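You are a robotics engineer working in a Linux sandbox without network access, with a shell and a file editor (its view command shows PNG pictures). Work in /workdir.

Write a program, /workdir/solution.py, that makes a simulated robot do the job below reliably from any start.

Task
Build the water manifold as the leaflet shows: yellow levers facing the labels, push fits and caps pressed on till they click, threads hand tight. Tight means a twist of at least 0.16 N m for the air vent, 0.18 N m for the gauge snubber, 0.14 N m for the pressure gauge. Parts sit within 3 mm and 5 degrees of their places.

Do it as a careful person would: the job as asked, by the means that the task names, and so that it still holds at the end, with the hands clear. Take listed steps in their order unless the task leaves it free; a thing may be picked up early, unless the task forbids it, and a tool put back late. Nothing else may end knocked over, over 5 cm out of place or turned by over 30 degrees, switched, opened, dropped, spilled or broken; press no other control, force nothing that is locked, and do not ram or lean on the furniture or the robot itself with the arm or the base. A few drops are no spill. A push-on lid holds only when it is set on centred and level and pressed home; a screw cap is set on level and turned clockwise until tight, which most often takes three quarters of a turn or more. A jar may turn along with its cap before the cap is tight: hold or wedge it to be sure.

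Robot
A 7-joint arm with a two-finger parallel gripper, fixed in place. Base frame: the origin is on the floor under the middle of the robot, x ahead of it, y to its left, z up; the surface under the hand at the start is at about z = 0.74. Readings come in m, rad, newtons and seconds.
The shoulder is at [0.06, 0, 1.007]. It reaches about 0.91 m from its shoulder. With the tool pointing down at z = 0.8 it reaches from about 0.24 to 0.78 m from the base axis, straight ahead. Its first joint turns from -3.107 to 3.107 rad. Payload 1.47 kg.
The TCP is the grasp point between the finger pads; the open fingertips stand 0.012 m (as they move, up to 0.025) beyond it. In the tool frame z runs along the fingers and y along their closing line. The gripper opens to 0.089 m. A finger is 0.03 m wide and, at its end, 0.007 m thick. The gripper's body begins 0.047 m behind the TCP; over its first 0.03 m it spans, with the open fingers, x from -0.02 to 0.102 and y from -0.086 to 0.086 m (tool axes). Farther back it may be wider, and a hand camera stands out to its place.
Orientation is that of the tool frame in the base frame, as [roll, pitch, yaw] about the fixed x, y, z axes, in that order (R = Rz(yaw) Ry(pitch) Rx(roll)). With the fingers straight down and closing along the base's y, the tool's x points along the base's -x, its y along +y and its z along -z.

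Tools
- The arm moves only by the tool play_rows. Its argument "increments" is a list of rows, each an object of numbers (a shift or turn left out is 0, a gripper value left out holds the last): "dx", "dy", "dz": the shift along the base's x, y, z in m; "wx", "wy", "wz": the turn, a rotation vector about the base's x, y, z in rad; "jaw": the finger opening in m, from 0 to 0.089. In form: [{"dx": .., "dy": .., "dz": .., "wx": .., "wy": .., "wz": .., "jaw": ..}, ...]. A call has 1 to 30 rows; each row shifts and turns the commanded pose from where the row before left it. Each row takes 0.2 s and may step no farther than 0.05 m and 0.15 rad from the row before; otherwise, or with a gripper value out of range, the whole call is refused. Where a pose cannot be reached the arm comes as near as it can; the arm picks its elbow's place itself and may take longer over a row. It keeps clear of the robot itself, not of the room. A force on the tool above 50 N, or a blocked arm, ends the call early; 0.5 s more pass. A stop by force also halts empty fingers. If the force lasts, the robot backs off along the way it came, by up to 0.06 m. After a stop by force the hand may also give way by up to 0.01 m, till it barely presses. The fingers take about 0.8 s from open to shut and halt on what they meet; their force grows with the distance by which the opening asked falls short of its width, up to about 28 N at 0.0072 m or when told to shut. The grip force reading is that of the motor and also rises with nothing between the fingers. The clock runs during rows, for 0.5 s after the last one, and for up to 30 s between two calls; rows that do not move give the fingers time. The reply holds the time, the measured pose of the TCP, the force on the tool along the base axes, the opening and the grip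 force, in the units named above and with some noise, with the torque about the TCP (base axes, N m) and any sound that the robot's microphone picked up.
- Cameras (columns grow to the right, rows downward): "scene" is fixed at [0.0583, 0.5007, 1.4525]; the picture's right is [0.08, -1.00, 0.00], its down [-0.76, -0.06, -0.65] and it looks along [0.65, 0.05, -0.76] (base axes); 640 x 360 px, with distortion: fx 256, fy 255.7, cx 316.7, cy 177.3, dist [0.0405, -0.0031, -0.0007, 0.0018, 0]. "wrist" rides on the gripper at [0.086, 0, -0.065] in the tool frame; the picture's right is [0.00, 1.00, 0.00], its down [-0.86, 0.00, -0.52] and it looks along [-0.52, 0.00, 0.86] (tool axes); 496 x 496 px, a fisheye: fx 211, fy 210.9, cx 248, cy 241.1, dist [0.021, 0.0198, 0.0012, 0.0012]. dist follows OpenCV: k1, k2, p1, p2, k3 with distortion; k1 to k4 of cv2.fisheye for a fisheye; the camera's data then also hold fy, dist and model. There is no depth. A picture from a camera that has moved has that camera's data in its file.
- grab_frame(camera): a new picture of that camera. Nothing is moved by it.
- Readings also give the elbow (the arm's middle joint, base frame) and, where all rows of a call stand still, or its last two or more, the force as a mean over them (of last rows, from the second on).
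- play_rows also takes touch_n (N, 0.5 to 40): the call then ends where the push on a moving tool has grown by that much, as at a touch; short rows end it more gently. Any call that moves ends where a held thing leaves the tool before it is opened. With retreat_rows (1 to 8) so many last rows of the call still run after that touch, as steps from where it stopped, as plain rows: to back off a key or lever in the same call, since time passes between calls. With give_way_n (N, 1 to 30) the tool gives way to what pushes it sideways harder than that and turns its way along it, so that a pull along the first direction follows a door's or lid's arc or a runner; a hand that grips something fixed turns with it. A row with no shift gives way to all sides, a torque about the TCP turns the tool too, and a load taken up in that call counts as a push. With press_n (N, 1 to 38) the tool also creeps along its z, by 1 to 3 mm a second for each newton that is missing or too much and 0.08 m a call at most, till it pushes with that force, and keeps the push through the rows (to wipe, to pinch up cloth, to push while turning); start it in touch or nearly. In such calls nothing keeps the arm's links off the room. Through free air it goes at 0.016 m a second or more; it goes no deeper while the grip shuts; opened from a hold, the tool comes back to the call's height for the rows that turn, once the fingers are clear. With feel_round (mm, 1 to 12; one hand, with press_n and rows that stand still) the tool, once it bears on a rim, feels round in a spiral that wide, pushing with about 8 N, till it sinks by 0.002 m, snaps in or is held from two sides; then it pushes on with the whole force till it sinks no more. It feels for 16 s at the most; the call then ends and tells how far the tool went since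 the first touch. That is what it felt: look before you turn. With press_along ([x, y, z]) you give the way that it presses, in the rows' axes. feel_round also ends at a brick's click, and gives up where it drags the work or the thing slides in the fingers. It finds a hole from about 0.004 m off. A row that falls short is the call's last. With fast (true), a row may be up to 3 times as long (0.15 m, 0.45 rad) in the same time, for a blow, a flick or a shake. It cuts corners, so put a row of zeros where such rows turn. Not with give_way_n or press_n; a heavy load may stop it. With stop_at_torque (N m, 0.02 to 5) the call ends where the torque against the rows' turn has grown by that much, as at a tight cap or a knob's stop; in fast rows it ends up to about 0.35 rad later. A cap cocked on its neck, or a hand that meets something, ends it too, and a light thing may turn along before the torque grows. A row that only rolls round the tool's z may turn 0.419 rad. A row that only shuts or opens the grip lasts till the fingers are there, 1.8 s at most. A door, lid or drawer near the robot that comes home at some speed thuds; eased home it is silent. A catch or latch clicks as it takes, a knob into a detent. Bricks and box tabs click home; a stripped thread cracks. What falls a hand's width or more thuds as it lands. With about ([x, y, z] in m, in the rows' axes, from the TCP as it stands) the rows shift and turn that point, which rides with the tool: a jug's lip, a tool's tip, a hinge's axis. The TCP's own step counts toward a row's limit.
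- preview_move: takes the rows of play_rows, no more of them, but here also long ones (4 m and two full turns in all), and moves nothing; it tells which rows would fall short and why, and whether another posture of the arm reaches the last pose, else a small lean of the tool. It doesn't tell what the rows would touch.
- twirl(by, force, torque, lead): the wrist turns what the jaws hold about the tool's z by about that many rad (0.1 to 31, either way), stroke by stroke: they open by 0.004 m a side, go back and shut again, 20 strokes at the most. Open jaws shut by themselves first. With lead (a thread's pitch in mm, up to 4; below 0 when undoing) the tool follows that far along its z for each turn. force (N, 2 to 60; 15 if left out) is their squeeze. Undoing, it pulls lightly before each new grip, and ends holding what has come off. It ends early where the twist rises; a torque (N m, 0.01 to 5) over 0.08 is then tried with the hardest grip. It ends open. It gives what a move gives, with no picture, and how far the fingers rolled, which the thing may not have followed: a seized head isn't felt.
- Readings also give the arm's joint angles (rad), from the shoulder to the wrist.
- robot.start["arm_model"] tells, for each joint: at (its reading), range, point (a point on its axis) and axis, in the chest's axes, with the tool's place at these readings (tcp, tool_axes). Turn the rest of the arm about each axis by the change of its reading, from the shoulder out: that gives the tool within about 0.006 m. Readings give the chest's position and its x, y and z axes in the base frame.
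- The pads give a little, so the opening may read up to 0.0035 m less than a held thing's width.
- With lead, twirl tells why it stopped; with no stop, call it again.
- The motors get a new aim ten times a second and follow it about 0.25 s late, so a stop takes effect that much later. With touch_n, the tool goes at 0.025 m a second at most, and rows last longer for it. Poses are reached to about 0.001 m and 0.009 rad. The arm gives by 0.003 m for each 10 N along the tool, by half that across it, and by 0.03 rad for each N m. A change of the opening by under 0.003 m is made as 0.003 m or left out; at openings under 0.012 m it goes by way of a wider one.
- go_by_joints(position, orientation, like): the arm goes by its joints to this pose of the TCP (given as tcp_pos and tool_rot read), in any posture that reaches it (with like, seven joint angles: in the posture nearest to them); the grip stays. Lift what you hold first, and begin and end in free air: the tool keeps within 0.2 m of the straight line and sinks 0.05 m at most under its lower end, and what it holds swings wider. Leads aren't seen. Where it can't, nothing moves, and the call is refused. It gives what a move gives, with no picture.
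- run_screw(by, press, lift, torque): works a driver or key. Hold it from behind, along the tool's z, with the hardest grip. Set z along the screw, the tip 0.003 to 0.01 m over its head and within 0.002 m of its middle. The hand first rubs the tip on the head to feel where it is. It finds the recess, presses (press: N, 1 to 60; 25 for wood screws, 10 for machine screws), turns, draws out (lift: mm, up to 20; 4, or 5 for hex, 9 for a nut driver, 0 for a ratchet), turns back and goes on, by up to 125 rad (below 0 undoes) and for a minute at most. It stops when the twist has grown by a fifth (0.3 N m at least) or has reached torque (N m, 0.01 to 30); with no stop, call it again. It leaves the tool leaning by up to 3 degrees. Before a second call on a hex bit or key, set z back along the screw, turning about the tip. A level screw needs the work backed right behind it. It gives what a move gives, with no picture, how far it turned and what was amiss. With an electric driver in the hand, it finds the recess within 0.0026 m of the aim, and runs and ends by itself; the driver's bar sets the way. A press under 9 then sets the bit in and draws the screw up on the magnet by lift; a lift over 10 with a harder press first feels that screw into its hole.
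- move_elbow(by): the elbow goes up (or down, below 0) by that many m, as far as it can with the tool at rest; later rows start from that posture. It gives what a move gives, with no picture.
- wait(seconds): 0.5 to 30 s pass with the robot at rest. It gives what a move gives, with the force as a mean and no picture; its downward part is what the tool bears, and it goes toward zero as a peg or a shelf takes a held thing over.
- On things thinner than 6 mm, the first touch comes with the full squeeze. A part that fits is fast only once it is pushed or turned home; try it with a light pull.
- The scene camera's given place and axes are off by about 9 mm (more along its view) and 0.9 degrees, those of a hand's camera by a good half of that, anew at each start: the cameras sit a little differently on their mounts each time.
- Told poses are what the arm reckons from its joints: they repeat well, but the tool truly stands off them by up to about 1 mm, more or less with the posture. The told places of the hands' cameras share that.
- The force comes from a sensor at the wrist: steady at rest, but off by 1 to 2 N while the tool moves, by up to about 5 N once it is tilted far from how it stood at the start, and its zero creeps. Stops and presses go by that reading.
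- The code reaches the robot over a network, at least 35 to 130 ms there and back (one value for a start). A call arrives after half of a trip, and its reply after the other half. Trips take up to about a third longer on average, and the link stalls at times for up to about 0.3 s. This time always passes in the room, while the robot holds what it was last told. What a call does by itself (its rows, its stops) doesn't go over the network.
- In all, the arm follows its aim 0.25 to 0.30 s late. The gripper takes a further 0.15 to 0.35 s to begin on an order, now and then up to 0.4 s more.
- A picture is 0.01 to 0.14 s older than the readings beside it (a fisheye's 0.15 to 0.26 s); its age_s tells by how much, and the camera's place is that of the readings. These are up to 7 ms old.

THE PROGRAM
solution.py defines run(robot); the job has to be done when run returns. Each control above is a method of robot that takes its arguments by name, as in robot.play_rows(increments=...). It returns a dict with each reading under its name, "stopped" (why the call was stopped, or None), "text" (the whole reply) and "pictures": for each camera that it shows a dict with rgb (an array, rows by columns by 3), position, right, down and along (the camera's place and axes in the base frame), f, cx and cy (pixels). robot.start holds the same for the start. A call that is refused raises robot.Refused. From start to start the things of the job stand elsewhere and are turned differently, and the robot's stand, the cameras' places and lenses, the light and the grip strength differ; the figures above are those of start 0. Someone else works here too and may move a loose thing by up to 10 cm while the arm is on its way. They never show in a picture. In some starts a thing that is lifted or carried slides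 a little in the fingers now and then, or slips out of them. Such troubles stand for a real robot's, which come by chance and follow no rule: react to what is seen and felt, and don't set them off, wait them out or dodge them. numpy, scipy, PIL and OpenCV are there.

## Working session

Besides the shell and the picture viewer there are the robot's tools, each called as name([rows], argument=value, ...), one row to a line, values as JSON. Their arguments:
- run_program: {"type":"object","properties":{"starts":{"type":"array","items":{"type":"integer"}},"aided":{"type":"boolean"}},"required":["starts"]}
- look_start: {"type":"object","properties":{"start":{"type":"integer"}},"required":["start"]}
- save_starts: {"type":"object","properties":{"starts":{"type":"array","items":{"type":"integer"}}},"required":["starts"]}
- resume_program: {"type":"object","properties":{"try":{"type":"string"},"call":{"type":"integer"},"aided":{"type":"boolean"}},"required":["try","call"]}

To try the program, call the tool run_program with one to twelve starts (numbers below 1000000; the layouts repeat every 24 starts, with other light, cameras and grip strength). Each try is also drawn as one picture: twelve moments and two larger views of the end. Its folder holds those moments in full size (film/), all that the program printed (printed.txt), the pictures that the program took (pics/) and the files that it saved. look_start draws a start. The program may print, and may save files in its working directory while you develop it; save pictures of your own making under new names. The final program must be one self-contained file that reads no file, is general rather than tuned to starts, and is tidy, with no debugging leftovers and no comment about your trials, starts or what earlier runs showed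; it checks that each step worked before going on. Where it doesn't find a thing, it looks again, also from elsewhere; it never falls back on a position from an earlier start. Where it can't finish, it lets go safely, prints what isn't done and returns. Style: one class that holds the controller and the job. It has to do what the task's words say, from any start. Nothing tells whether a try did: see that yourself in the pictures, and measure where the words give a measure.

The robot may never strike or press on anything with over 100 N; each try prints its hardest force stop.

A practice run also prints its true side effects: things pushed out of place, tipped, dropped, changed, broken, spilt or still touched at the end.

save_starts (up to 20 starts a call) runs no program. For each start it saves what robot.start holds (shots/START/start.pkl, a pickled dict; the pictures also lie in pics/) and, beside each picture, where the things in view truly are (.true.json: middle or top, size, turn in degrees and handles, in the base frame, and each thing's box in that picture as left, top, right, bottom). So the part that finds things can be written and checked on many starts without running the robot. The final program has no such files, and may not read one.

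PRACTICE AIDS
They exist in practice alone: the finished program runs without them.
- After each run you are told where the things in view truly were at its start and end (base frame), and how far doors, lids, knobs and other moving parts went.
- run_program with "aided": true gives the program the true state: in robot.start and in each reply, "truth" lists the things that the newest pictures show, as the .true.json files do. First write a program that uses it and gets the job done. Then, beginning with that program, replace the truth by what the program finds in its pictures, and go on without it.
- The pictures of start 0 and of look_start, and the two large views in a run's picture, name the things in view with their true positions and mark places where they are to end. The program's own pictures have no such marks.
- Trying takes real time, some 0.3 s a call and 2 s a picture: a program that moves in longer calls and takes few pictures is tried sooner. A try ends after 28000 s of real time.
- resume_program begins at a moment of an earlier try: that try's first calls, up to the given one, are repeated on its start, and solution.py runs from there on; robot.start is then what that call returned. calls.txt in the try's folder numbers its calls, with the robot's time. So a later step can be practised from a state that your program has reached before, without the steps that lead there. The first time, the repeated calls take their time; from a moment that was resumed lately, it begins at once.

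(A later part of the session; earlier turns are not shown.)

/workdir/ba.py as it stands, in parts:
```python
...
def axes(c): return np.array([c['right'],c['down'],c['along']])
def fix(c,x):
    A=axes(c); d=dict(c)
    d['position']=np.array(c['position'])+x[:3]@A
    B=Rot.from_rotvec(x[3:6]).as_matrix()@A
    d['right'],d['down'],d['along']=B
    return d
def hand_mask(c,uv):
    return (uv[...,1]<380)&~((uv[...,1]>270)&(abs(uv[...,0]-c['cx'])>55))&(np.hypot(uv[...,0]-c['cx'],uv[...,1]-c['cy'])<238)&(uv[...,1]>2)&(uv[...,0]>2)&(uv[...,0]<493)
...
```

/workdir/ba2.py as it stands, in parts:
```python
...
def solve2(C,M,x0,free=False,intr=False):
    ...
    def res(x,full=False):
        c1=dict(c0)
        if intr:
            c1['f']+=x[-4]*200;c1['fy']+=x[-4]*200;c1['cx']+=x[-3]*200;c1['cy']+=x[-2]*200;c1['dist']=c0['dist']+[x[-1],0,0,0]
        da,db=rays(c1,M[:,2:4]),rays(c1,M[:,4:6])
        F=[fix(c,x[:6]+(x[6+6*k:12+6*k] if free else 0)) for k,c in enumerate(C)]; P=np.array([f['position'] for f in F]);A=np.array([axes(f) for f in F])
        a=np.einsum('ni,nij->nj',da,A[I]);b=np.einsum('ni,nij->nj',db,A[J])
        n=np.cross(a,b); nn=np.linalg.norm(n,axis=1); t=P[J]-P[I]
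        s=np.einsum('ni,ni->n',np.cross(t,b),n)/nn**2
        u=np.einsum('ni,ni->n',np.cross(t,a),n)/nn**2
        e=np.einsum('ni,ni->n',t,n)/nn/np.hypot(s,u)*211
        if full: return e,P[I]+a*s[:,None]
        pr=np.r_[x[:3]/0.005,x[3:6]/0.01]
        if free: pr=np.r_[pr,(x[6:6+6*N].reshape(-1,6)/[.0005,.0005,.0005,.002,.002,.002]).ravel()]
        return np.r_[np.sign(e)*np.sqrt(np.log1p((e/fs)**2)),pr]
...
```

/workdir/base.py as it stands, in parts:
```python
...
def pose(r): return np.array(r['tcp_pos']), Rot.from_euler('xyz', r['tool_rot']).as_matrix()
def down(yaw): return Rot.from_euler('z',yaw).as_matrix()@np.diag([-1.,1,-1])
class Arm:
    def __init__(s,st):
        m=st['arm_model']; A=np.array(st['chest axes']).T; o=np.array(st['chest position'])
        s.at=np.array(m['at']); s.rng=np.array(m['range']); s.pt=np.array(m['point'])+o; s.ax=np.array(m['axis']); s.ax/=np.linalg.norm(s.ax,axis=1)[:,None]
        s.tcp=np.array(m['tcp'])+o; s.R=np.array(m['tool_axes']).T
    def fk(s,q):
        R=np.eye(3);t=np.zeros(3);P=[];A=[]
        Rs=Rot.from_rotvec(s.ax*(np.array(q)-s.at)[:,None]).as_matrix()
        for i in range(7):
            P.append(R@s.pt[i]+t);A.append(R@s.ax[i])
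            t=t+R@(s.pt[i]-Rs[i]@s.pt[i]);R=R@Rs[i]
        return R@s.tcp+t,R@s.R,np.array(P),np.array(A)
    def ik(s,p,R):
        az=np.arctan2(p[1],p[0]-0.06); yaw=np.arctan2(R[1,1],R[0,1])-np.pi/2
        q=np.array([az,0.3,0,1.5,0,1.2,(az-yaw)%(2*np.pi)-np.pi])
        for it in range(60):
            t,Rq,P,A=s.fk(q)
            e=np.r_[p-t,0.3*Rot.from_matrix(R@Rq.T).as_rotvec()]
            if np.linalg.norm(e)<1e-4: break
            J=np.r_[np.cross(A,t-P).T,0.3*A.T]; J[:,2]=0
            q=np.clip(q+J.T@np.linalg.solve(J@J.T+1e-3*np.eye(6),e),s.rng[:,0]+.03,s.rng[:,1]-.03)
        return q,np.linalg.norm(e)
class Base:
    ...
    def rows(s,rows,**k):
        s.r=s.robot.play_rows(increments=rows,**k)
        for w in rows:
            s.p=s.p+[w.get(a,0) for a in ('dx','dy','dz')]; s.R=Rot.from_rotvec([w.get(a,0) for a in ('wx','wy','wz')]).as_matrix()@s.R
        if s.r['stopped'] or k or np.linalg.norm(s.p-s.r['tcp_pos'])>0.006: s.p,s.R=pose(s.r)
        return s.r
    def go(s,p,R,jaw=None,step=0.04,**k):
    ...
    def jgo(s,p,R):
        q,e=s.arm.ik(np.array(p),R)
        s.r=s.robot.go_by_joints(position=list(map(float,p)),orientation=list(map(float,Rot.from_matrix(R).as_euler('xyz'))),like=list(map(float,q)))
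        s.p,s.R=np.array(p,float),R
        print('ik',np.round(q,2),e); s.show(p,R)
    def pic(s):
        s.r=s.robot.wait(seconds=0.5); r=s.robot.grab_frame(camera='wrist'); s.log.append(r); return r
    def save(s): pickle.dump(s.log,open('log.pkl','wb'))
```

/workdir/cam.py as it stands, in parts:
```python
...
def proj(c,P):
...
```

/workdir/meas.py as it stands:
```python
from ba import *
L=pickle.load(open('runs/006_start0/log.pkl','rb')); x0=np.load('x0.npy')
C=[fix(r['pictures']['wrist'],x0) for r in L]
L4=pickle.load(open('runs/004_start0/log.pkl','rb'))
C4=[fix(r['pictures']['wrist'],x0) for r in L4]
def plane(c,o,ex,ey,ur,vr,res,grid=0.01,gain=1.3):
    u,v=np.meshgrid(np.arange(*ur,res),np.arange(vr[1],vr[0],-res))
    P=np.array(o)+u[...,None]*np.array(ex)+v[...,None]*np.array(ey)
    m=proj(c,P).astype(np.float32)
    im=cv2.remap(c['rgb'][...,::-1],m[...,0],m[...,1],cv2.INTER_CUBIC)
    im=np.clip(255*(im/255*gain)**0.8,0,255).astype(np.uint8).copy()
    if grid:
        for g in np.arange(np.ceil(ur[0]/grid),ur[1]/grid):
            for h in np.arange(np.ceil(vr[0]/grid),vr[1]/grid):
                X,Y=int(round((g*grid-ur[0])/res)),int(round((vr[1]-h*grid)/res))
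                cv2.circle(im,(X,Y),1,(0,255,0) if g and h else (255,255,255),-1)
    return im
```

View /workdir/v/a.png

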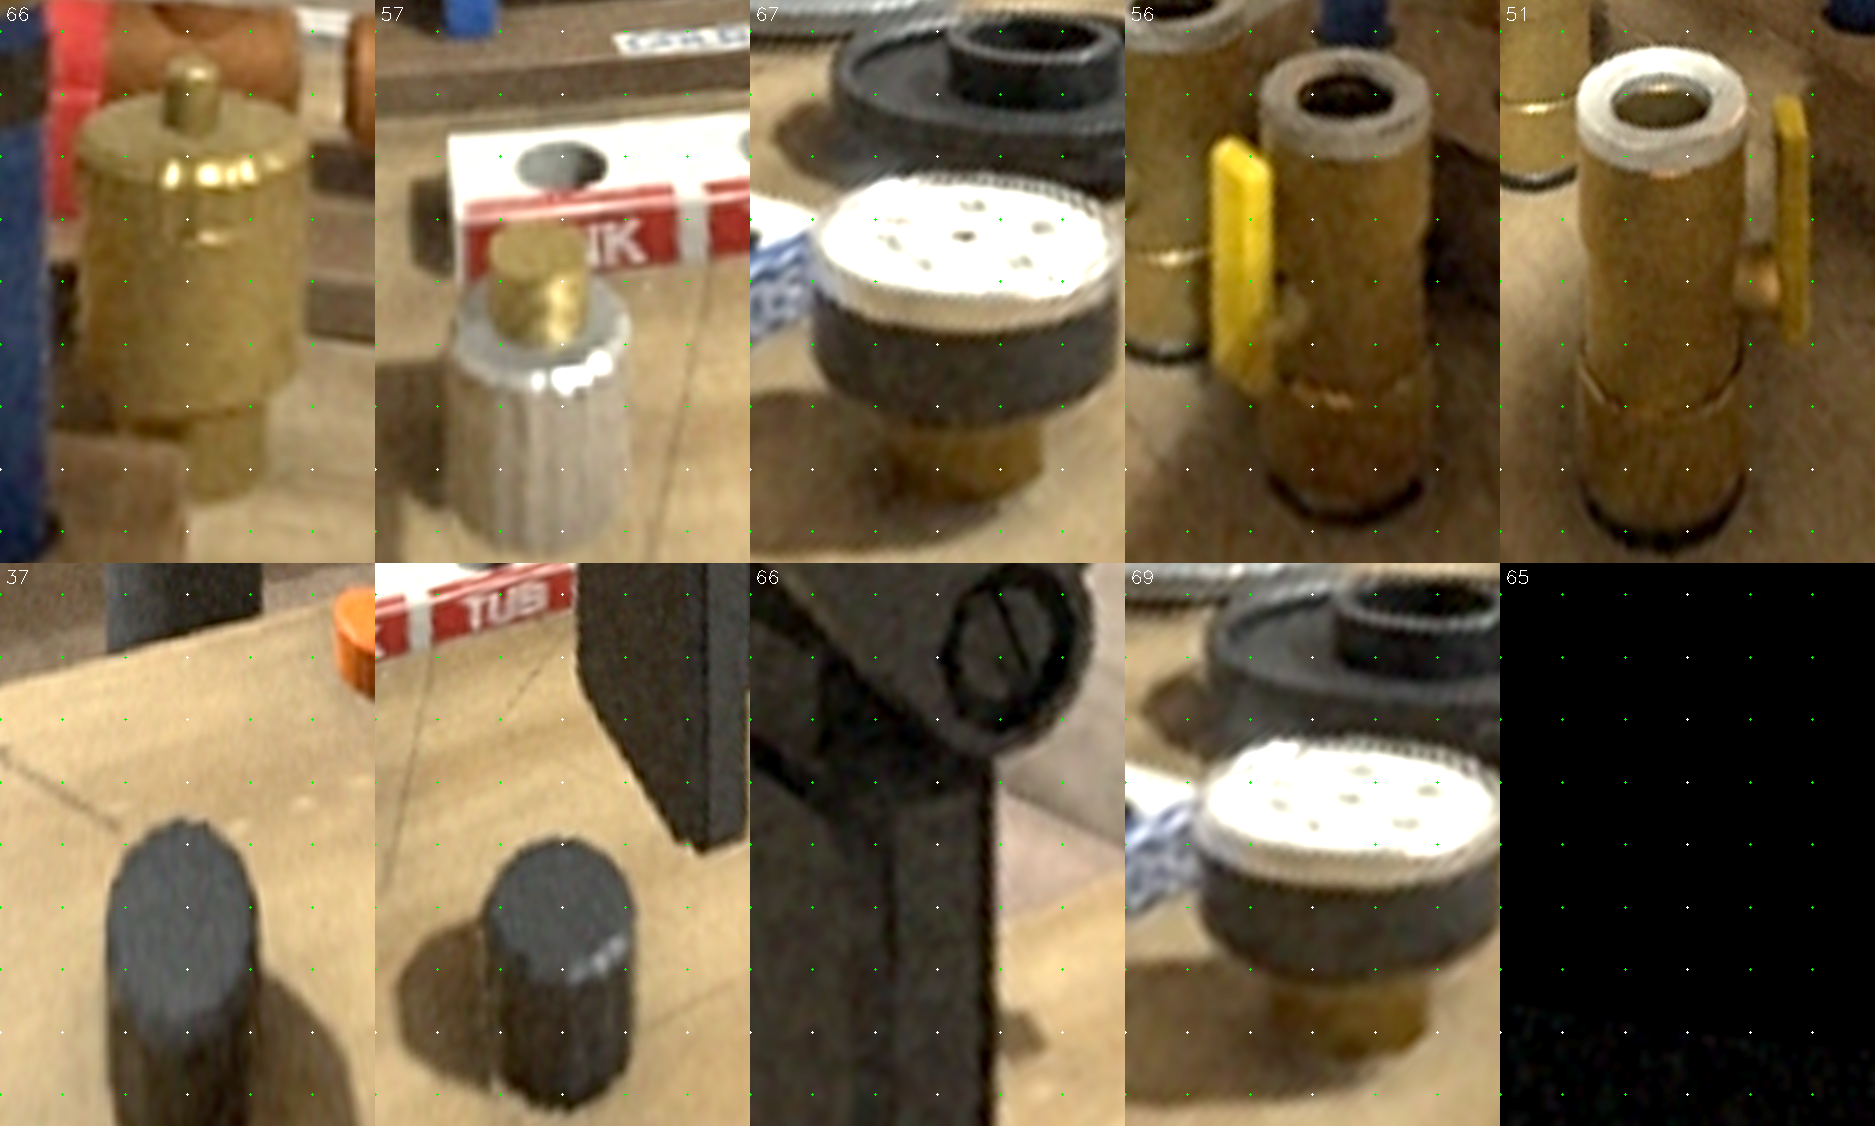

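View /workdir/v/b.png

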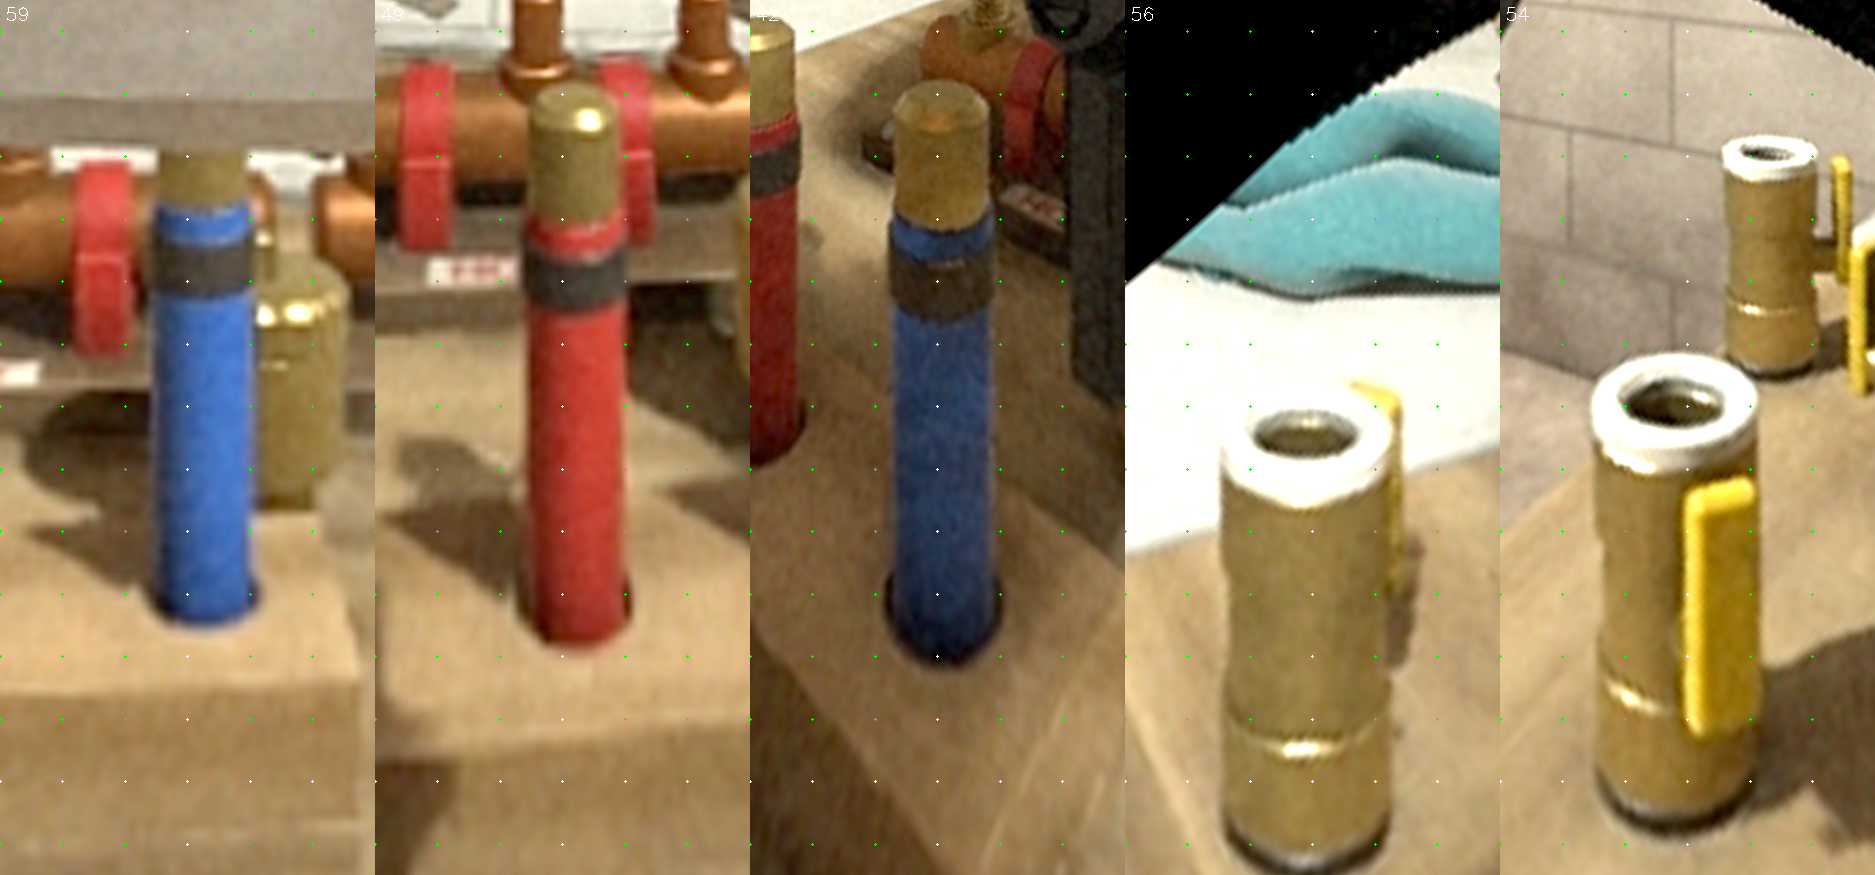

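```bash
cd /workdir; cat > fit.py <<'E'
from meas import *
from scipy.optimize import minimize
from scipy.ndimage import map_coordinates
MM=1e-3
def logim(c):
    if 'log' not in c:
        l=np.log(cv2.GaussianBlur(c['rgb'].astype(np.float32),(0,0),0.6)+8)
        m=l.mean(2,keepdims=True); c['log']=np.dstack([m,(l-m)*2.0])
    return c['log']
def outline(shape,eye):
    sh=np.array(shape,float)*MM
    a0=np.arctan2(eye[1],eye[0]); P=[];T=[]
    for r,z0,z1 in sh:
        n=int(r*2*np.pi/0.0015)
        a=a0+np.arange(n)*2*np.pi/n
        for z in (z0,z1):
            P.append(np.c_[r*np.cos(a),r*np.sin(a),np.full(n,z)]);T.append(np.c_[-np.sin(a),np.cos(a),np.zeros(n)])
        z=np.arange(z0+0.00075,z1,0.0015)
        for s in (-1,1):
            b=a0+s*np.arccos(min(1,r/np.hypot(*eye[:2])))
            P.append(np.c_[np.full(len(z),r*np.cos(b)),np.full(len(z),r*np.sin(b)),z]);T.append(np.tile([0,0,1.],(len(z),1)))
    P=np.vstack(P);T=np.vstack(T)
    d=eye-P;d/=np.linalg.norm(d,axis=1)[:,None]
    Q=P[:,None]+d[:,None]*np.geomspace(0.0008,0.06,14)[:,None]
    rr=np.hypot(Q[...,0],Q[...,1])[...,None];zz=Q[...,2:3]
    hid=((rr<sh[:,0]-2e-4)&(zz>sh[:,1]-1e-5)&(zz<sh[:,2])).any((1,2))
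    return P[~hid],T[~hid]
def edge(c,P,T):
    u=proj(c,P);t=proj(c,P+T*1e-4)-u;t/=np.linalg.norm(t,axis=1)[:,None];n=t[:,::-1]*[1,-1]
    L=logim(c); f=lambda w:np.stack([map_coordinates(L[...,k],w.T[::-1],order=1) for k in range(4)],1)
    g=np.linalg.norm(f(u+.7*n)-f(u-.7*n),axis=1)
    return g/(g+0.3)*hand_mask(c,u),u
def score(shape,p,cams):
    s=0;n=0
    for c in cams:
        P,T=outline(shape,c['position']-p); e,u=edge(c,P+p,T); s+=e.sum();n+=hand_mask(c,u).sum()
    return s/max(n,1)
def draw(shape,p,c,h=0.05,S=260):
    P,T=outline(shape,c['position']-p); u=proj(c,P+p); m=(u.max(0)+u.min(0))/2; w=(u.max(0)-u.min(0)).max()*0.7+4
    k=S/2/w; A=np.array([[k,0,S/2-k*m[0]],[0,k,S/2-k*m[1]]])
    im=cv2.warpAffine(c['rgb'][...,::-1],A,(S,S),flags=cv2.INTER_CUBIC); im=np.clip(255*(im/255*1.4)**.8,0,255).astype(np.uint8)
    for q in u@A[:,:2].T+A[:,2]: cv2.circle(im,tuple(np.round(q).astype(int)),1,(0,255,0),-1)
    return im
def near(p,n=12):
    A=C+C4[4:12]; s=[np.linalg.norm(c['position']-p)+(0 if hand_mask(c,proj(c,np.array([p,p+[0,0,.04]]))).all() else 9) for c in A]
    return [A[i] for i in np.argsort(s)[:n] if s[i]<5]
E
cat > fit1.py <<'E'
from fit import *
import sys
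jobs={
 'vent':(lambda v:[(12,0,v[0]),(v[1],v[0],v[2]),(v[3],v[2],v[4])],[14,18,54,4.5,64],(0.5395,0.418)),
 'snub':(lambda v:[(v[0],0,v[1]),(v[2],v[1],v[3])],[14,23,7,34],(0.539,0.319)),
 'gauge':(lambda v:[(12,0,v[0]),(v[1],v[0],v[2])],[16,25,37],(0.667,0.173)),
 'cap':(lambda v:[(v[0],0,v[1])],[12.5,21],(0.518,0.256)),
 'vcap':(lambda v:[(v[0],0,v[1])],[9,14],(0.385,0.282)),
 'valve':(lambda v:[(v[0],0,v[1]),(v[2],v[1],v[3])],[13,57,13.5,60],(0.3725,0.3535)),
 'stub':(lambda v:[(v[0],50,v[1]),(v[2],v[1],v[3])],[10.5,56,7.5,76],(0.6585,0.4095)),
 'port':(lambda v:[(v[0],50,v[1]),(v[2],v[1],v[3])],[11,58,7,69],(0.7403,0.3272)),
 'port2':(lambda v:[(v[0],50,v[1]),(v[2],v[1],v[3])],[11,58,7,69],(0.507,0.5615)),
}
rows=[]
for k,(f,v0,p0) in jobs.items():
    cams=near(np.array([*p0,0.74]))
    g=lambda x:-score(f(x[2:]),np.array([p0[0]+x[0]*MM,p0[1]+x[1]*MM,0.74]),cams)
    best=min(((g(np.r_[a,b,v0]),a,b) for a in np.arange(-3,3.1,1) for b in np.arange(-3,3.1,1)))
    x0=np.r_[best[1:],v0]
    r=minimize(g,x0,method='Nelder-Mead',options=dict(initial_simplex=np.vstack([x0,x0+np.eye(len(x0))*0.8]),maxfev=250))
    p=np.array([p0[0]+r.x[0]*MM,p0[1]+r.x[1]*MM,0.74]); print(k,np.round(p,4),np.round(f(r.x[2:]),1).tolist(),round(r.fun,3),flush=True)
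    rows.append(np.vstack([draw(f(r.x[2:]),p,c,S=210) for c in cams[0:10:2]]))
cv2.imwrite('v/a.png',np.hstack(rows))
E
time python3 fit1.py
```

```text
vent [0.5401 0.4177 0.74  ] [[12.0, 0.0, 20.2], [18.5, 20.2, 51.8], [3.1, 51.8, 59.3]] -0.481
snub [0.533  0.3177 0.74  ] [[14.3, 0.0, 24.9], [8.0, 24.9, 36.4]] -0.467
gauge [0.6687 0.1709 0.74  ] [[12.0, 0.0, 19.3], [25.0, 19.3, 38.0]] -0.538
cap [0.519 0.256 0.74 ] [[11.9, 0.0, 19.4]] -0.579
vcap [0.3865 0.2818 0.74  ] [[8.1, 0.0, 12.4]] -0.638
valve [0.3734 0.3533 0.74  ] [[12.9, 0.0, 56.7], [13.8, 56.7, 59.9]] -0.581
stub [0.6585 0.4096 0.74  ] [[10.2, 50.0, 57.9], [7.9, 57.9, 76.1]] -0.486
port [0.7418 0.3258 0.74  ] [[11.6, 50.0, 57.5], [7.9, 57.5, 67.9]] -0.469
port2 [0.5085 0.5597 0.74  ] [[11.2, 50.0, 58.0], [8.0, 58.0, 68.7]] -0.44
real	0m25.526s
user	0m25.334s
sys	0m0.336s
```

View /workdir/v/a.png

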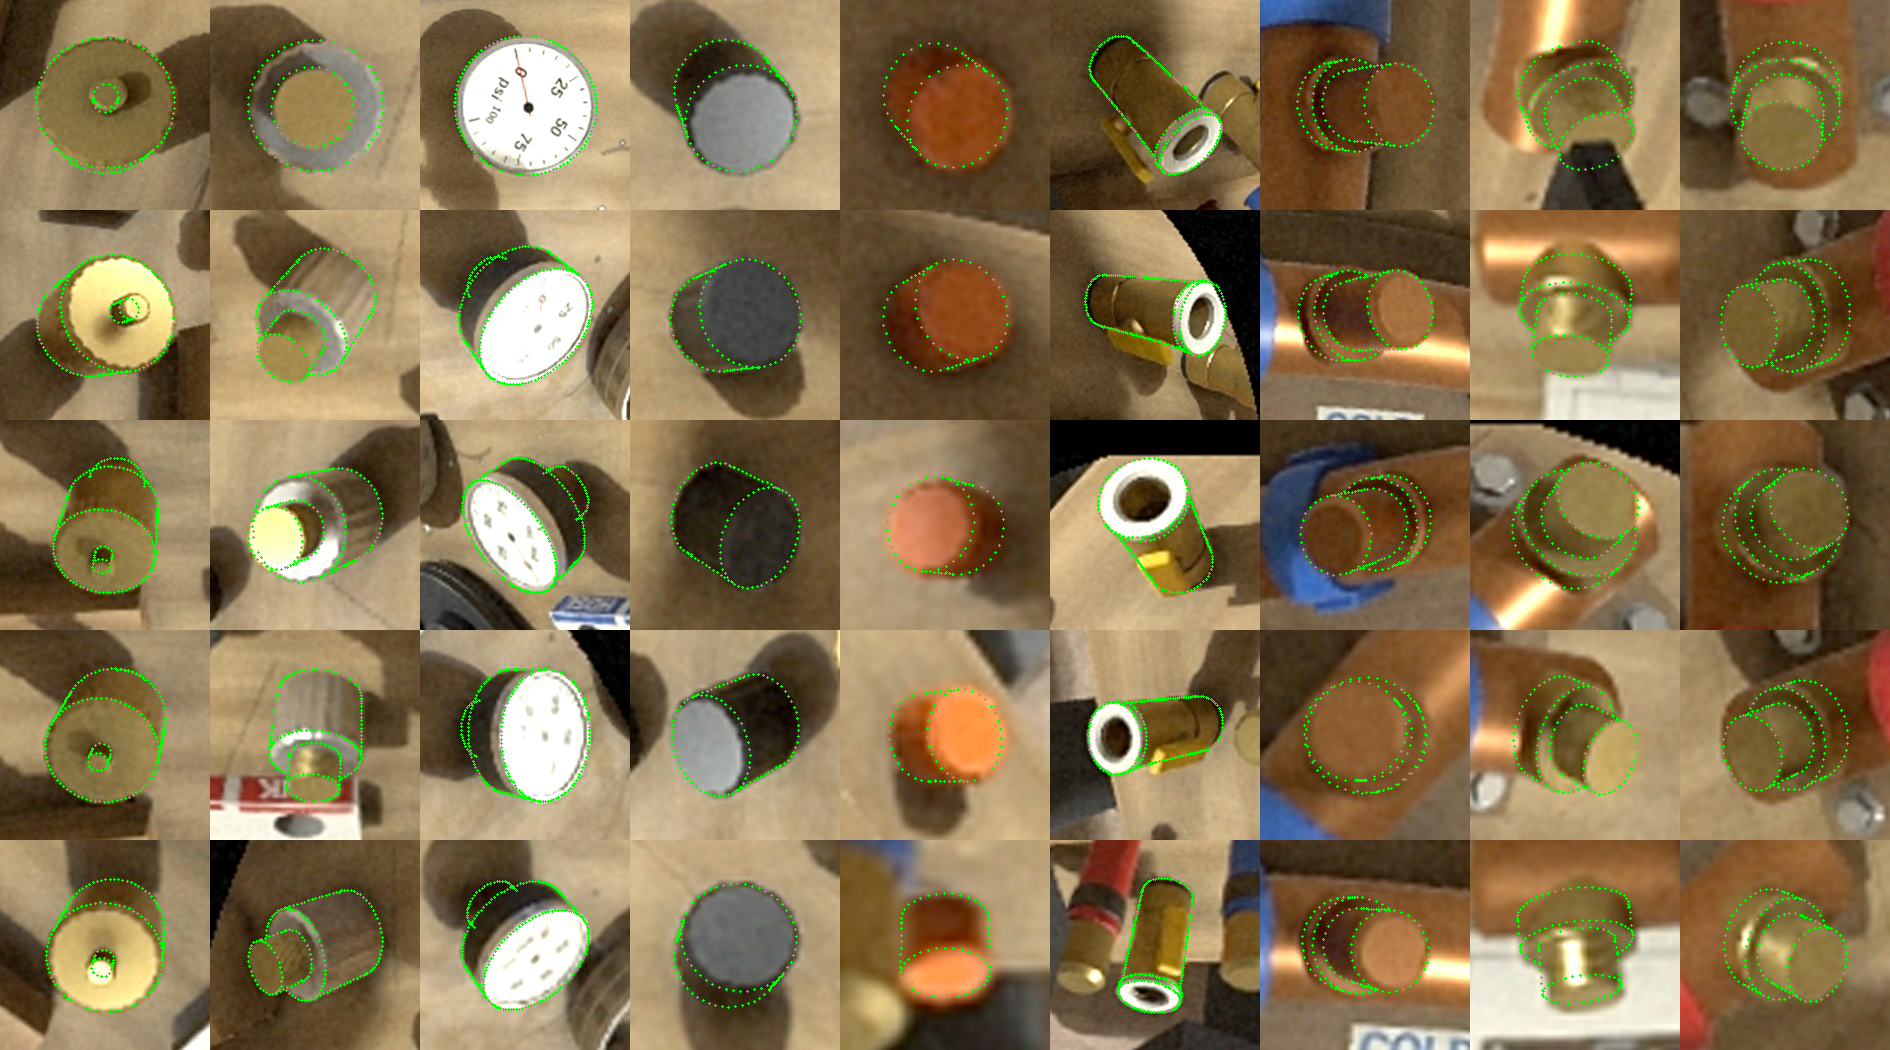

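```bash
cd /workdir; python3 - <<'E'
s=open('base.py').read()
s=s.replace("class Arm:","""def hand(psi,th=0.):
    return Rot.from_euler('z',psi).as_matrix()@Rot.from_euler('y',-th).as_matrix()@np.diag([1.,-1,-1])
class Arm:""")
s=s.replace("np.linalg.norm(s.p-s.r['tcp_pos'])>0.006:","np.linalg.norm(s.p-s.r['tcp_pos'])>0.0025 or Rot.from_matrix(s.R@pose(s.r)[1].T).magnitude()>0.015:")
open('base.py','w').write(s)
E
cat base.py > solution.py; cat >> solution.py <<'E'
def run(robot):
    b=Base(robot)
    psi=np.radians(44); p=np.array([0.595,0.165])
    b.jgo([*p,0.9],hand(psi))
    for th,jaw in [(0,0.089),(0,0.06),(0,0.04),(0,0.025),(0,0.012),(0,0.0),(15,0.025),(30,0.025),(45,0.025),(-15,0.025)]:
        R=hand(psi,np.radians(th))
        b.go([*p,0.79],R,jaw=jaw); b.rows([{'jaw':jaw}]); b.pic()
        f0=b.r['ft_force']
        b.go([*p,0.735],R,step=0.002,touch_n=3)
        print(th,jaw,b.r['finger_gap'],b.r['gripper_force'],'z',b.r['tcp_pos'][2]-0.74,f0,b.r['ft_force'],b.r['wrist_torque'])
        if th==0 and jaw==0: print(b.r['text'])
        b.go([*p,0.79],R)
    b.go([*p,0.86],hand(psi),jaw=0.05)
    robot.grab_frame(camera='scene')
    b.go([0.3,0.48,1.15],hand(psi+0.8))
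    b.go([0.3,0.48,1.15],hand(1.57))
    b.log.append(robot.wait(seconds=0.5));b.log.append(robot.grab_frame(camera='scene'))
    b.go([0.3,0.48,1.15],hand(1.57,0.8));b.log.append(robot.wait(seconds=0.5));b.log.append(robot.grab_frame(camera='scene'))
    b.go([0.3,0.48,1.15],hand(0,0));b.log.append(robot.wait(seconds=0.5));b.log.append(robot.grab_frame(camera='scene'))
    b.save()
E
```

```text
(no output)
```

run_program(starts=[0])

```text
start 0: the program ran to its end; ended at 93 s after 73 calls; force stops 0; side effects: none; picture: runs/007_start0/film.png
truly, at the start (base frame, m): label bar middle [0.657, 0.283, 0.747], turned -45.0 degrees; push-fit valve middle [0.297, 0.456, 0.77], turned -46.0 degrees; red riser middle [0.374, 0.474, 0.799], turned -42.0 degrees; test cap middle [0.459, 0.269, 0.75], turned 43.0 degrees; push-fit valve middle [0.327, 0.422, 0.77], turned -53.0 degrees; red riser middle [0.445, 0.41, 0.799], turned -42.0 degrees; test cap middle [0.488, 0.21, 0.75], turned 125.0 degrees; push-fit valve middle [0.377, 0.354, 0.77], turned 97.0 degrees; blue riser middle [0.338, 0.507, 0.799], turned -42.0 degrees; test cap middle [0.545, 0.122, 0.75], turned -48.0 degrees; push-fit valve middle [0.254, 0.413, 0.77], turned 166.0 degrees; blue riser middle [0.48, 0.378, 0.799], turned -42.0 degrees; test cap middle [0.518, 0.256, 0.75], turned 143.0 degrees; push-fit valve middle [0.379, 0.569, 0.77], turned -97.0 degrees; blue riser middle [0.409, 0.442, 0.799], turned -42.0 degrees; test cap middle [0.598, 0.249, 0.75], turned -119.0 degrees
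truly, at the end (base frame, m): label bar middle [0.657, 0.283, 0.747], turned -45.0 degrees; push-fit valve middle [0.297, 0.456, 0.77], turned -46.0 degrees; red riser middle [0.374, 0.474, 0.799], turned -42.0 degrees; test cap middle [0.459, 0.269, 0.75], turned 43.0 degrees; push-fit valve middle [0.327, 0.422, 0.77], turned -53.0 degrees; red riser middle [0.445, 0.41, 0.799], turned -42.0 degrees; test cap middle [0.488, 0.21, 0.75], turned 125.0 degrees; push-fit valve middle [0.377, 0.354, 0.77], turned 97.0 degrees; blue riser middle [0.338, 0.507, 0.799], turned -42.0 degrees; test cap middle [0.545, 0.122, 0.75], turned -48.0 degrees; push-fit valve middle [0.254, 0.413, 0.77], turned 166.0 degrees; blue riser middle [0.48, 0.378, 0.799], turned -42.0 degrees; test cap middle [0.518, 0.256, 0.75], turned 143.0 degrees; push-fit valve middle [0.379, 0.569, 0.77], turned -97.0 degrees; blue riser middle [0.409, 0.442, 0.799], turned -42.0 degrees; test cap middle [0.598, 0.249, 0.75], turned -119.0 degrees

[0.595 0.165 0.79 ] err mm [-0.3 -0.4  0. ] mrad [-2.  0.  3.] None [0.129, 0.44, 0.152, 2.1, 0.161, 0.382, -0.653]
[0.595 0.165 0.79 ] err mm [-0.4  0.6  0.3] mrad [-0.  2. -1.] None [-0.274, 0.485, 0.585, 2.253, 0.48, 0.03, -1.047]
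[0.595 0.165 0.735] err mm [-0.2  0.1 34.4] mrad [ 2.  5. -0.] stopped in row 13: the force on the tool changed by as much as was asked; the commanded pose now lies on the row's line, as far along as the tool got [-0.278, 0.552, 0.588, 2.244, 0.469, -0.021, -1.065]
30 0.025 0.0248 0.1 z 0.02939999999999998 [0.2, -0.2, 0.5] [0.0, -0.2, 0.7] [-0.01, 0.04, 0.02]
[0.595 0.165 0.79 ] err mm [-0.1  0.  -0.7] mrad [ 1. -3. -3.] None [-0.29, 0.494, 0.6, 2.258, 0.475, 0.012, -1.051]
[0.595 0.165 0.79 ] err mm [ 0.1 -0.4 -0.3] mrad [-4. -2. -5.] None [-0.757, 0.829, 1.045, 2.367, 0.365, -0.347, -1.258]
[0.595 0.165 0.735] err mm [ 0.  -0.1 33.5] mrad [-0. -1. -3.] stopped in row 13: the force on the tool changed by as much as was asked; the commanded pose now lies on the row's line, as far along as the tool got [-0.735, 0.902, 1.009, 2.351, 0.326, -0.386, -1.274]
45 0.025 0.0248 0.0 z 0.02849999999999997 [0.1, -0.2, 0.4] [-0.3, -0.3, 1.1] [-0.03, 0.04, 0.01]
[0.595 0.165 0.79 ] err mm [-0.6 -0.1 -1. ] mrad [-1. -2. -4.] None [-0.759, 0.833, 1.044, 2.372, 0.346, -0.349, -1.244]
[0.595 0.165 0.79 ] err mm [ 0.5 -0.6  0.2] mrad [-4. -1.  4.] None [0.408, 0.695, -0.087, 1.55, -0.063, 1.138, -0.403]
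[0.595 0.165 0.735] err mm [ 0.3  0.2 33.3] mrad [-1. -1.  3.] stopped in row 13: the force on the tool changed by as much as was asked; the commanded pose now lies on the row's line, as far along as the tool got [0.405, 0.73, -0.082, 1.557, -0.063, 1.096, -0.4]
-15 0.025 0.0248 0.5 z 0.028299999999999992 [-0.1, 0.0, 0.1] [-0.3, 0.0, 1.0] [0.01, -0.03, 0.03]
[0.595 0.165 0.79 ] err mm [ 0.3 -0.1  0.3] mrad [-1. -1. -6.] None [0.405, 0.695, -0.084, 1.55, -0.063, 1.138, -0.396]
[0.595 0.165 0.86 ] err mm [-0.2 -0.3 -0.4] mrad [ 3. -0. -3.] None [0.339, 0.41, -0.045, 1.819, 0.024, 0.911, -0.482]
[0.3  0.48 1.15] err mm [-1.1 -0.7  0.3] mrad [ 0.  2. -4.] None [0.824, 0.291, 0.379, 1.159, -0.106, 1.709, -0.391]
[0.3  0.48 1.15] err mm [-0.3 -0.7 -0.3] mrad [1. 2. 3.] None [0.822, 0.291, 0.379, 1.161, -0.106, 1.707, -0.4]
[0.3  0.48 1.15] err mm [ 0.4 -0.7  0.4] mrad [-2.  1. -1.] None [0.717, -0.271, 0.237, 2.084, 0.738, 0.756, -1.005]
[0.3  0.48 1.15] err mm [ 0.  -0.8  0.5] mrad [ 2. -4. -2.] None [0.646, 0.319, 0.628, 1.159, -0.19, 1.714, 1.223]
```

```bash
cd /workdir; grep -E "^-?[0-9]+ 0" runs/007_start0/printed.txt; grep -A14 "^t:" runs/007_start0/printed.txt | head -14|cut -c1-200; python3 - <<'E'
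from meas import *
L=pickle.load(open('runs/007_start0/log.pkl','rb'))
ims=[]
for r in L[:6:1]:
    c=fix(r['pictures']['wrist'],x0); p=np.array(r['tcp_pos']);R=Rot.from_euler('xyz',r['tool_rot']).as_matrix()
    g=r['finger_gap']
    if len(ims)==0: print((c['position']-p)@R, axes(c)@R)
    ims.append(plane(c,p+R[:,1]*g/2,R[:,0],-R[:,2],(-0.03,0.03),(-0.035,0.045),0.00016,gain=3.5))
cv2.imwrite('v/a.png',np.vstack([np.hstack(ims[:3]),np.hstack([cv2.resize(np.clip(L[i]['pictures']['wrist']['rgb'][170:420,130:318,::-1]*2.5,0,255).astype(np.uint8),ims[0].shape[1::-1],interpolation=cv2.INTER_CUBIC) for i in (2,3,5)])]))
S=[]
for a,r in zip(L[10::2],L[11::2]):
    c=r['pictures']['scene']; p=np.array(a['tcp_pos']);R=Rot.from_euler('xyz',a['tool_rot']).as_matrix()
    S.append(c['rgb'][:,100:540,::-1])
cv2.imwrite('v/b.png',np.hstack(S))
E
```

```text
0 0.089 0.0888 0.1 z 0.012299999999999978 [-0.2, 0.1, -0.1] [0.0, 0.0, 0.5] [-0.01, 0.01, 0.0]
0 0.06 0.06 0.0 z 0.021199999999999997 [0.2, 0.4, 0.4] [0.0, 0.2, 0.6] [-0.03, 0.04, 0.02]
0 0.04 0.04 0.5 z 0.02429999999999999 [0.1, 0.0, 0.2] [0.2, -0.1, 0.7] [0.01, 0.06, 0.0]
0 0.025 0.0248 0.2 z 0.025399999999999978 [0.1, 0.0, 0.2] [-0.2, 0.1, 0.3] [-0.04, 0.03, 0.0]
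0 0.012 0.012 0.1 z 0.02529999999999999 [0.0, 0.4, 0.0] [-0.2, -0.1, 0.6] [0.01, 0.01, 0.01]
0 0.0 0.0 22.3 z 0.024499999999999966 [0.1, 0.0, 0.3] [0.0, -0.4, 0.7] [0.04, 0.01, 0.0]
15 0.025 0.0248 0.1 z 0.028200000000000003 [0.3, 0.2, 0.2] [0.1, -0.4, 0.9] [0.02, 0.06, 0.03]
30 0.025 0.0248 0.1 z 0.02939999999999998 [0.2, -0.2, 0.5] [0.0, -0.2, 0.7] [-0.01, 0.04, 0.02]
45 0.025 0.0248 0.0 z 0.02849999999999997 [0.1, -0.2, 0.4] [-0.3, -0.3, 1.1] [-0.03, 0.04, 0.01]
-15 0.025 0.0248 0.5 z 0.028299999999999992 [-0.1, 0.0, 0.1] [-0.3, 0.0, 1.0] [0.01, -0.03, 0.03]
t: 49.1
tcp_pos: [0.5952, 0.1654, 0.7645]
tool_rot: [3.142, 0.0, 0.768]
ft_force: [0.0, -0.4, 0.7]
wrist_torque: [0.04, 0.01, 0.0]
finger_gap: 0.0
gripper_force: 22.3
joint angles: [0.279, 0.579, 0.021, 1.862, -0.019, 0.7, -0.456]
elbow: [0.2559, 0.058, 1.2231]
joints allow a turn about the tool's z of: [4.189, -3.142]
chest position: [0.0001, 0.0, 1.007]
chest axes: [[1.0, 0.0, 0.0], [0.0, 1.0, 0.0], [0.0, 0.0, 1.0]]
stopped in row 15: the force on the tool changed by as much as was asked; the commanded pose now lies on the row's line, as far along as the tool got
[0.595 0.165 0.79 ] err mm [-0.4 -0.9  0.4] mrad [-0.  3.  0.] None [0.276, 0.527, 0.024, 1.859, -0.017, 0.757, -0.459]Traceback (most recent call last):
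  File "<stdin>", line 5, in <module>
KeyError: 'tcp_pos'
```

View /workdir/v/a.png

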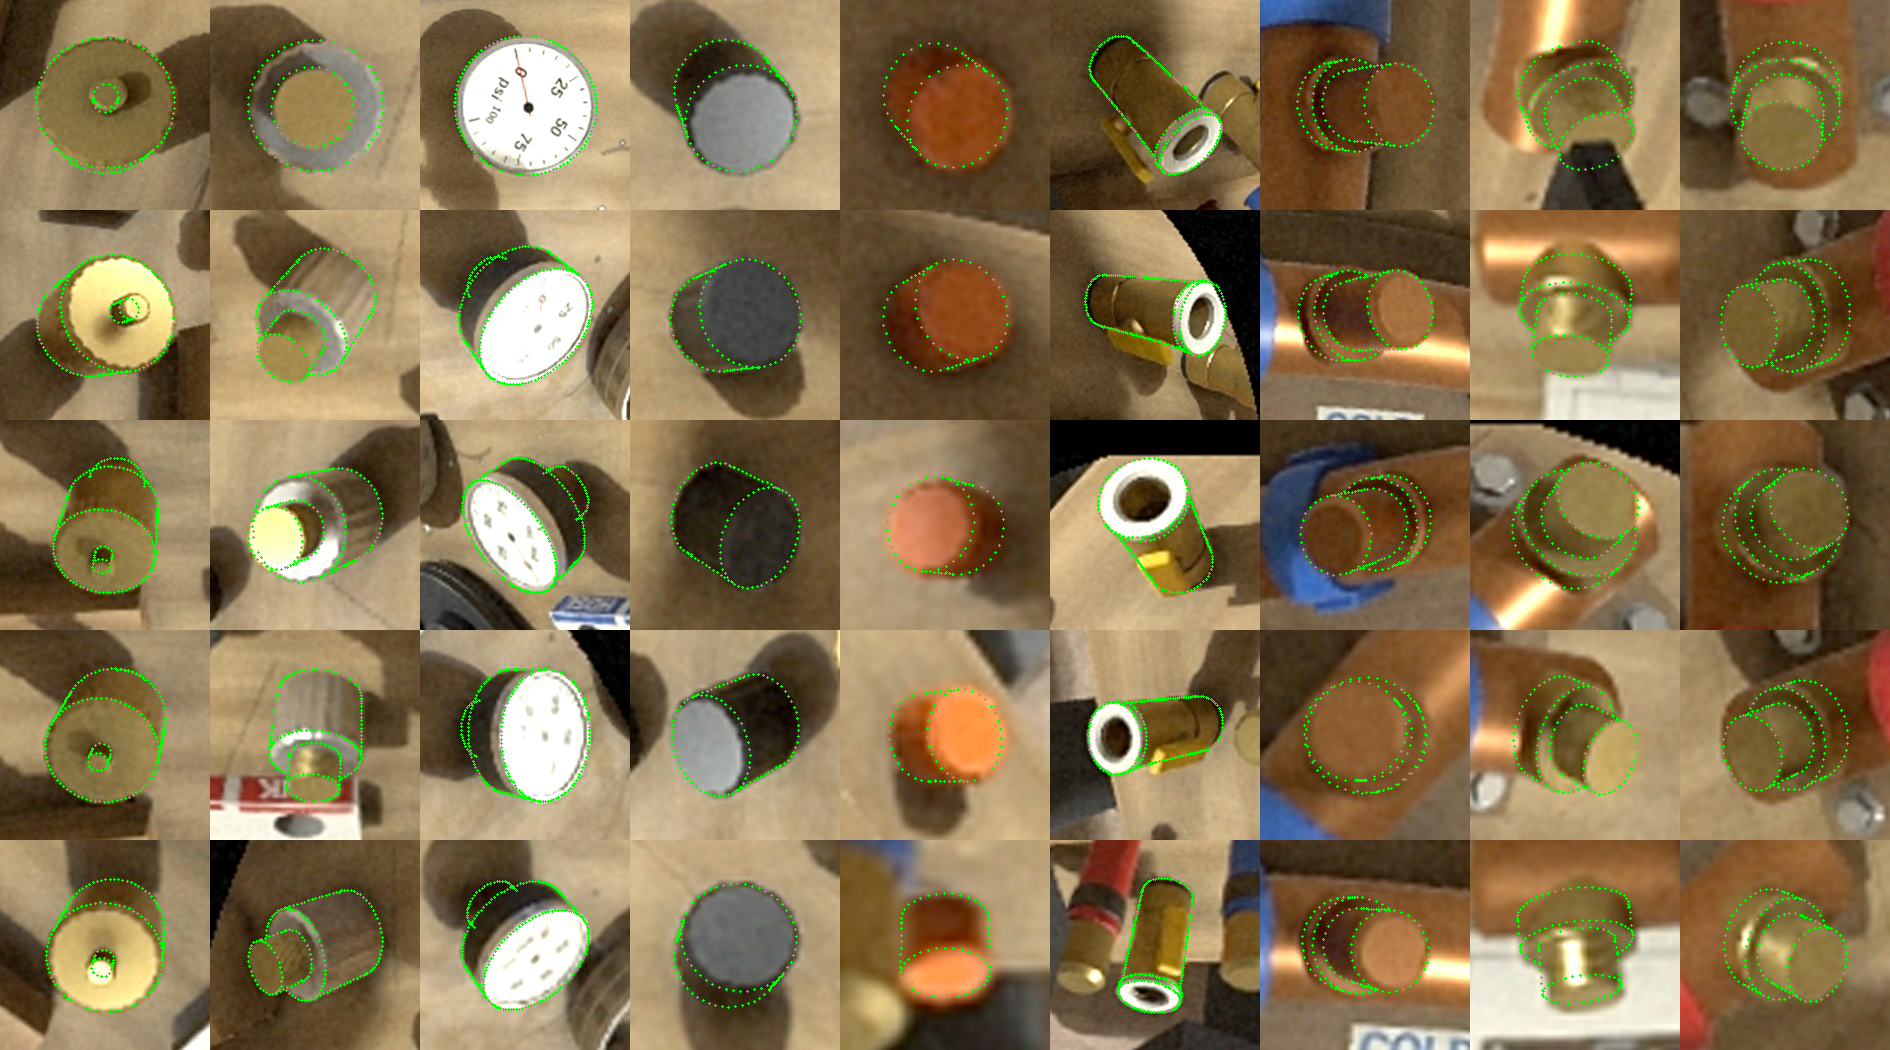

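View /workdir/v/b.png

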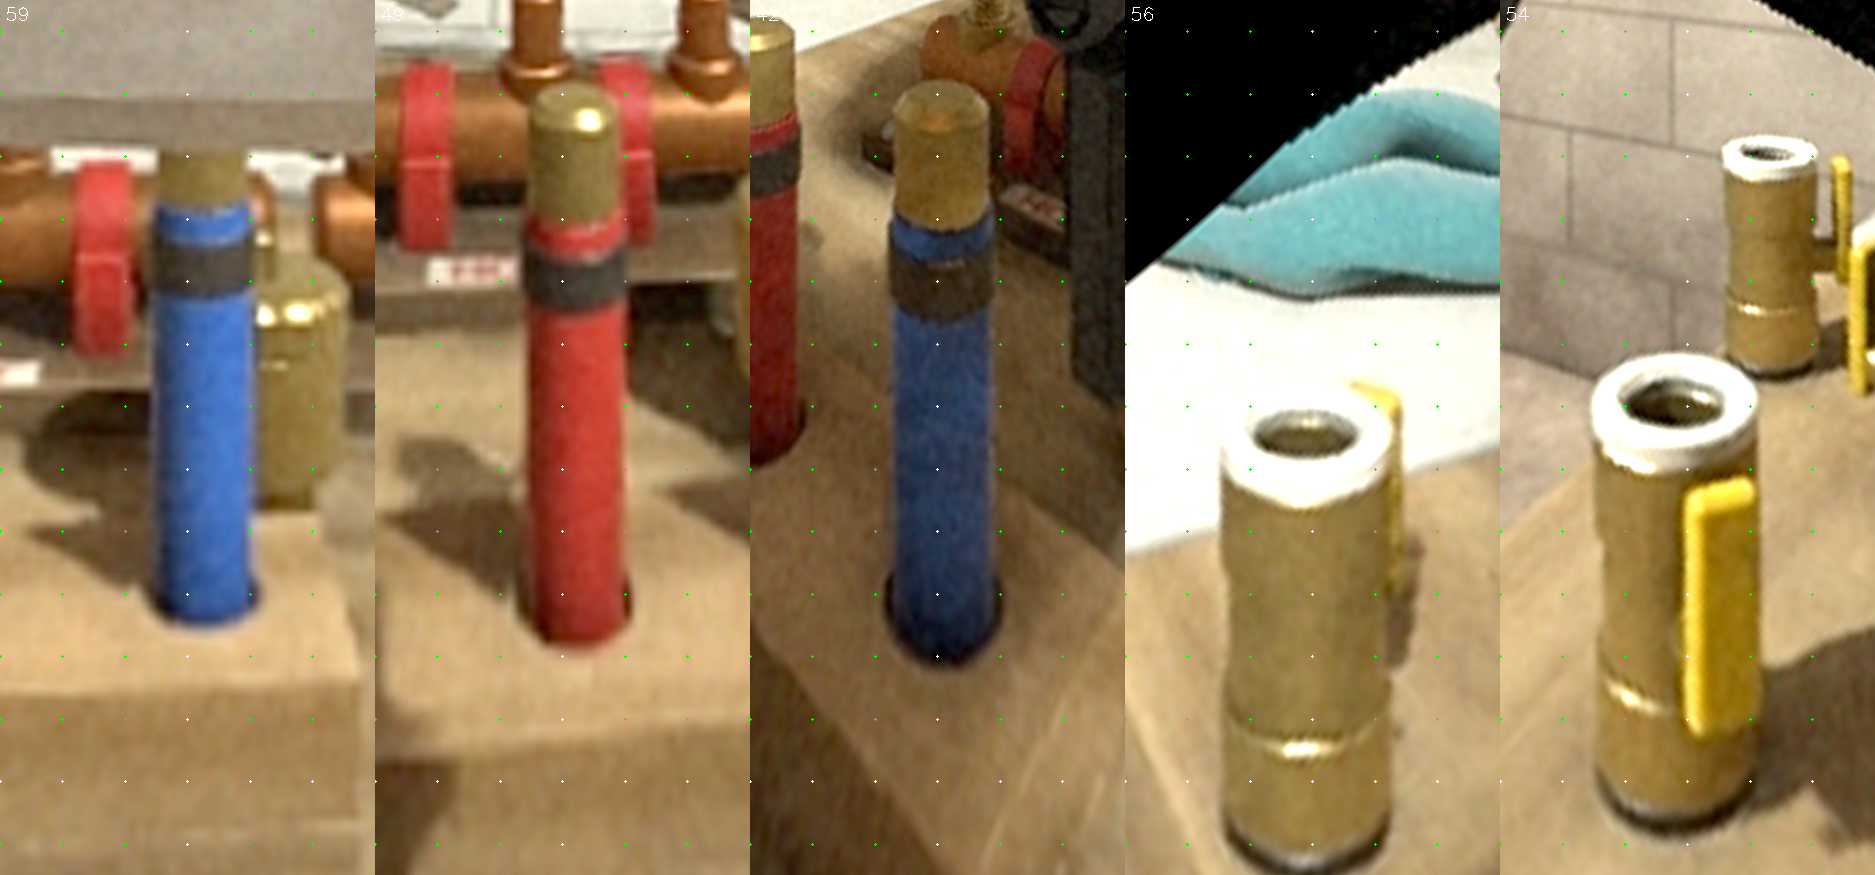

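```bash
cd /workdir; sed -i "s/r=s.robot.grab_frame(camera='wrist'); s.log.append(r)/r=s.robot.grab_frame(camera='wrist'); s.log.append({**s.r,**r})/" base.py; python3 - <<'E'
from meas import *
L=pickle.load(open('runs/007_start0/log.pkl','rb'))
ims=[]
T=np.array([[0,1,0],[-0.8557,0,-0.5175],[-0.5175,0,0.8557]])
for r,g in zip(L[:3],(0.0888,0.06,0.04)):
    c=dict(r['pictures']['wrist']); c['position']=np.array([0.0858,0,-0.0648]); c['right'],c['down'],c['along']=T; c=fix(c,x0)
    ims.append(plane(c,[0,g/2,0],[1,0,0],[0,0,-1],(-0.03,0.03),(-0.035,0.045),0.0002,gain=3.5))
ims+=[cv2.resize(np.clip(L[i]['pictures']['wrist']['rgb'][170:420,130:318+50,::-1]*2.5,0,255).astype(np.uint8),(380,400),interpolation=cv2.INTER_CUBIC) for i in (3,5)]
S=[r['pictures']['scene']['rgb'][:,10:563,::-1] for r in L[11::2]]
a=np.hstack(ims);b=np.hstack(S);w=min(a.shape[1],b.shape[1])
cv2.imwrite('v/a.png',np.vstack([a[:,:w],b[:,:w]]))
E
```

```text
(no output)
```

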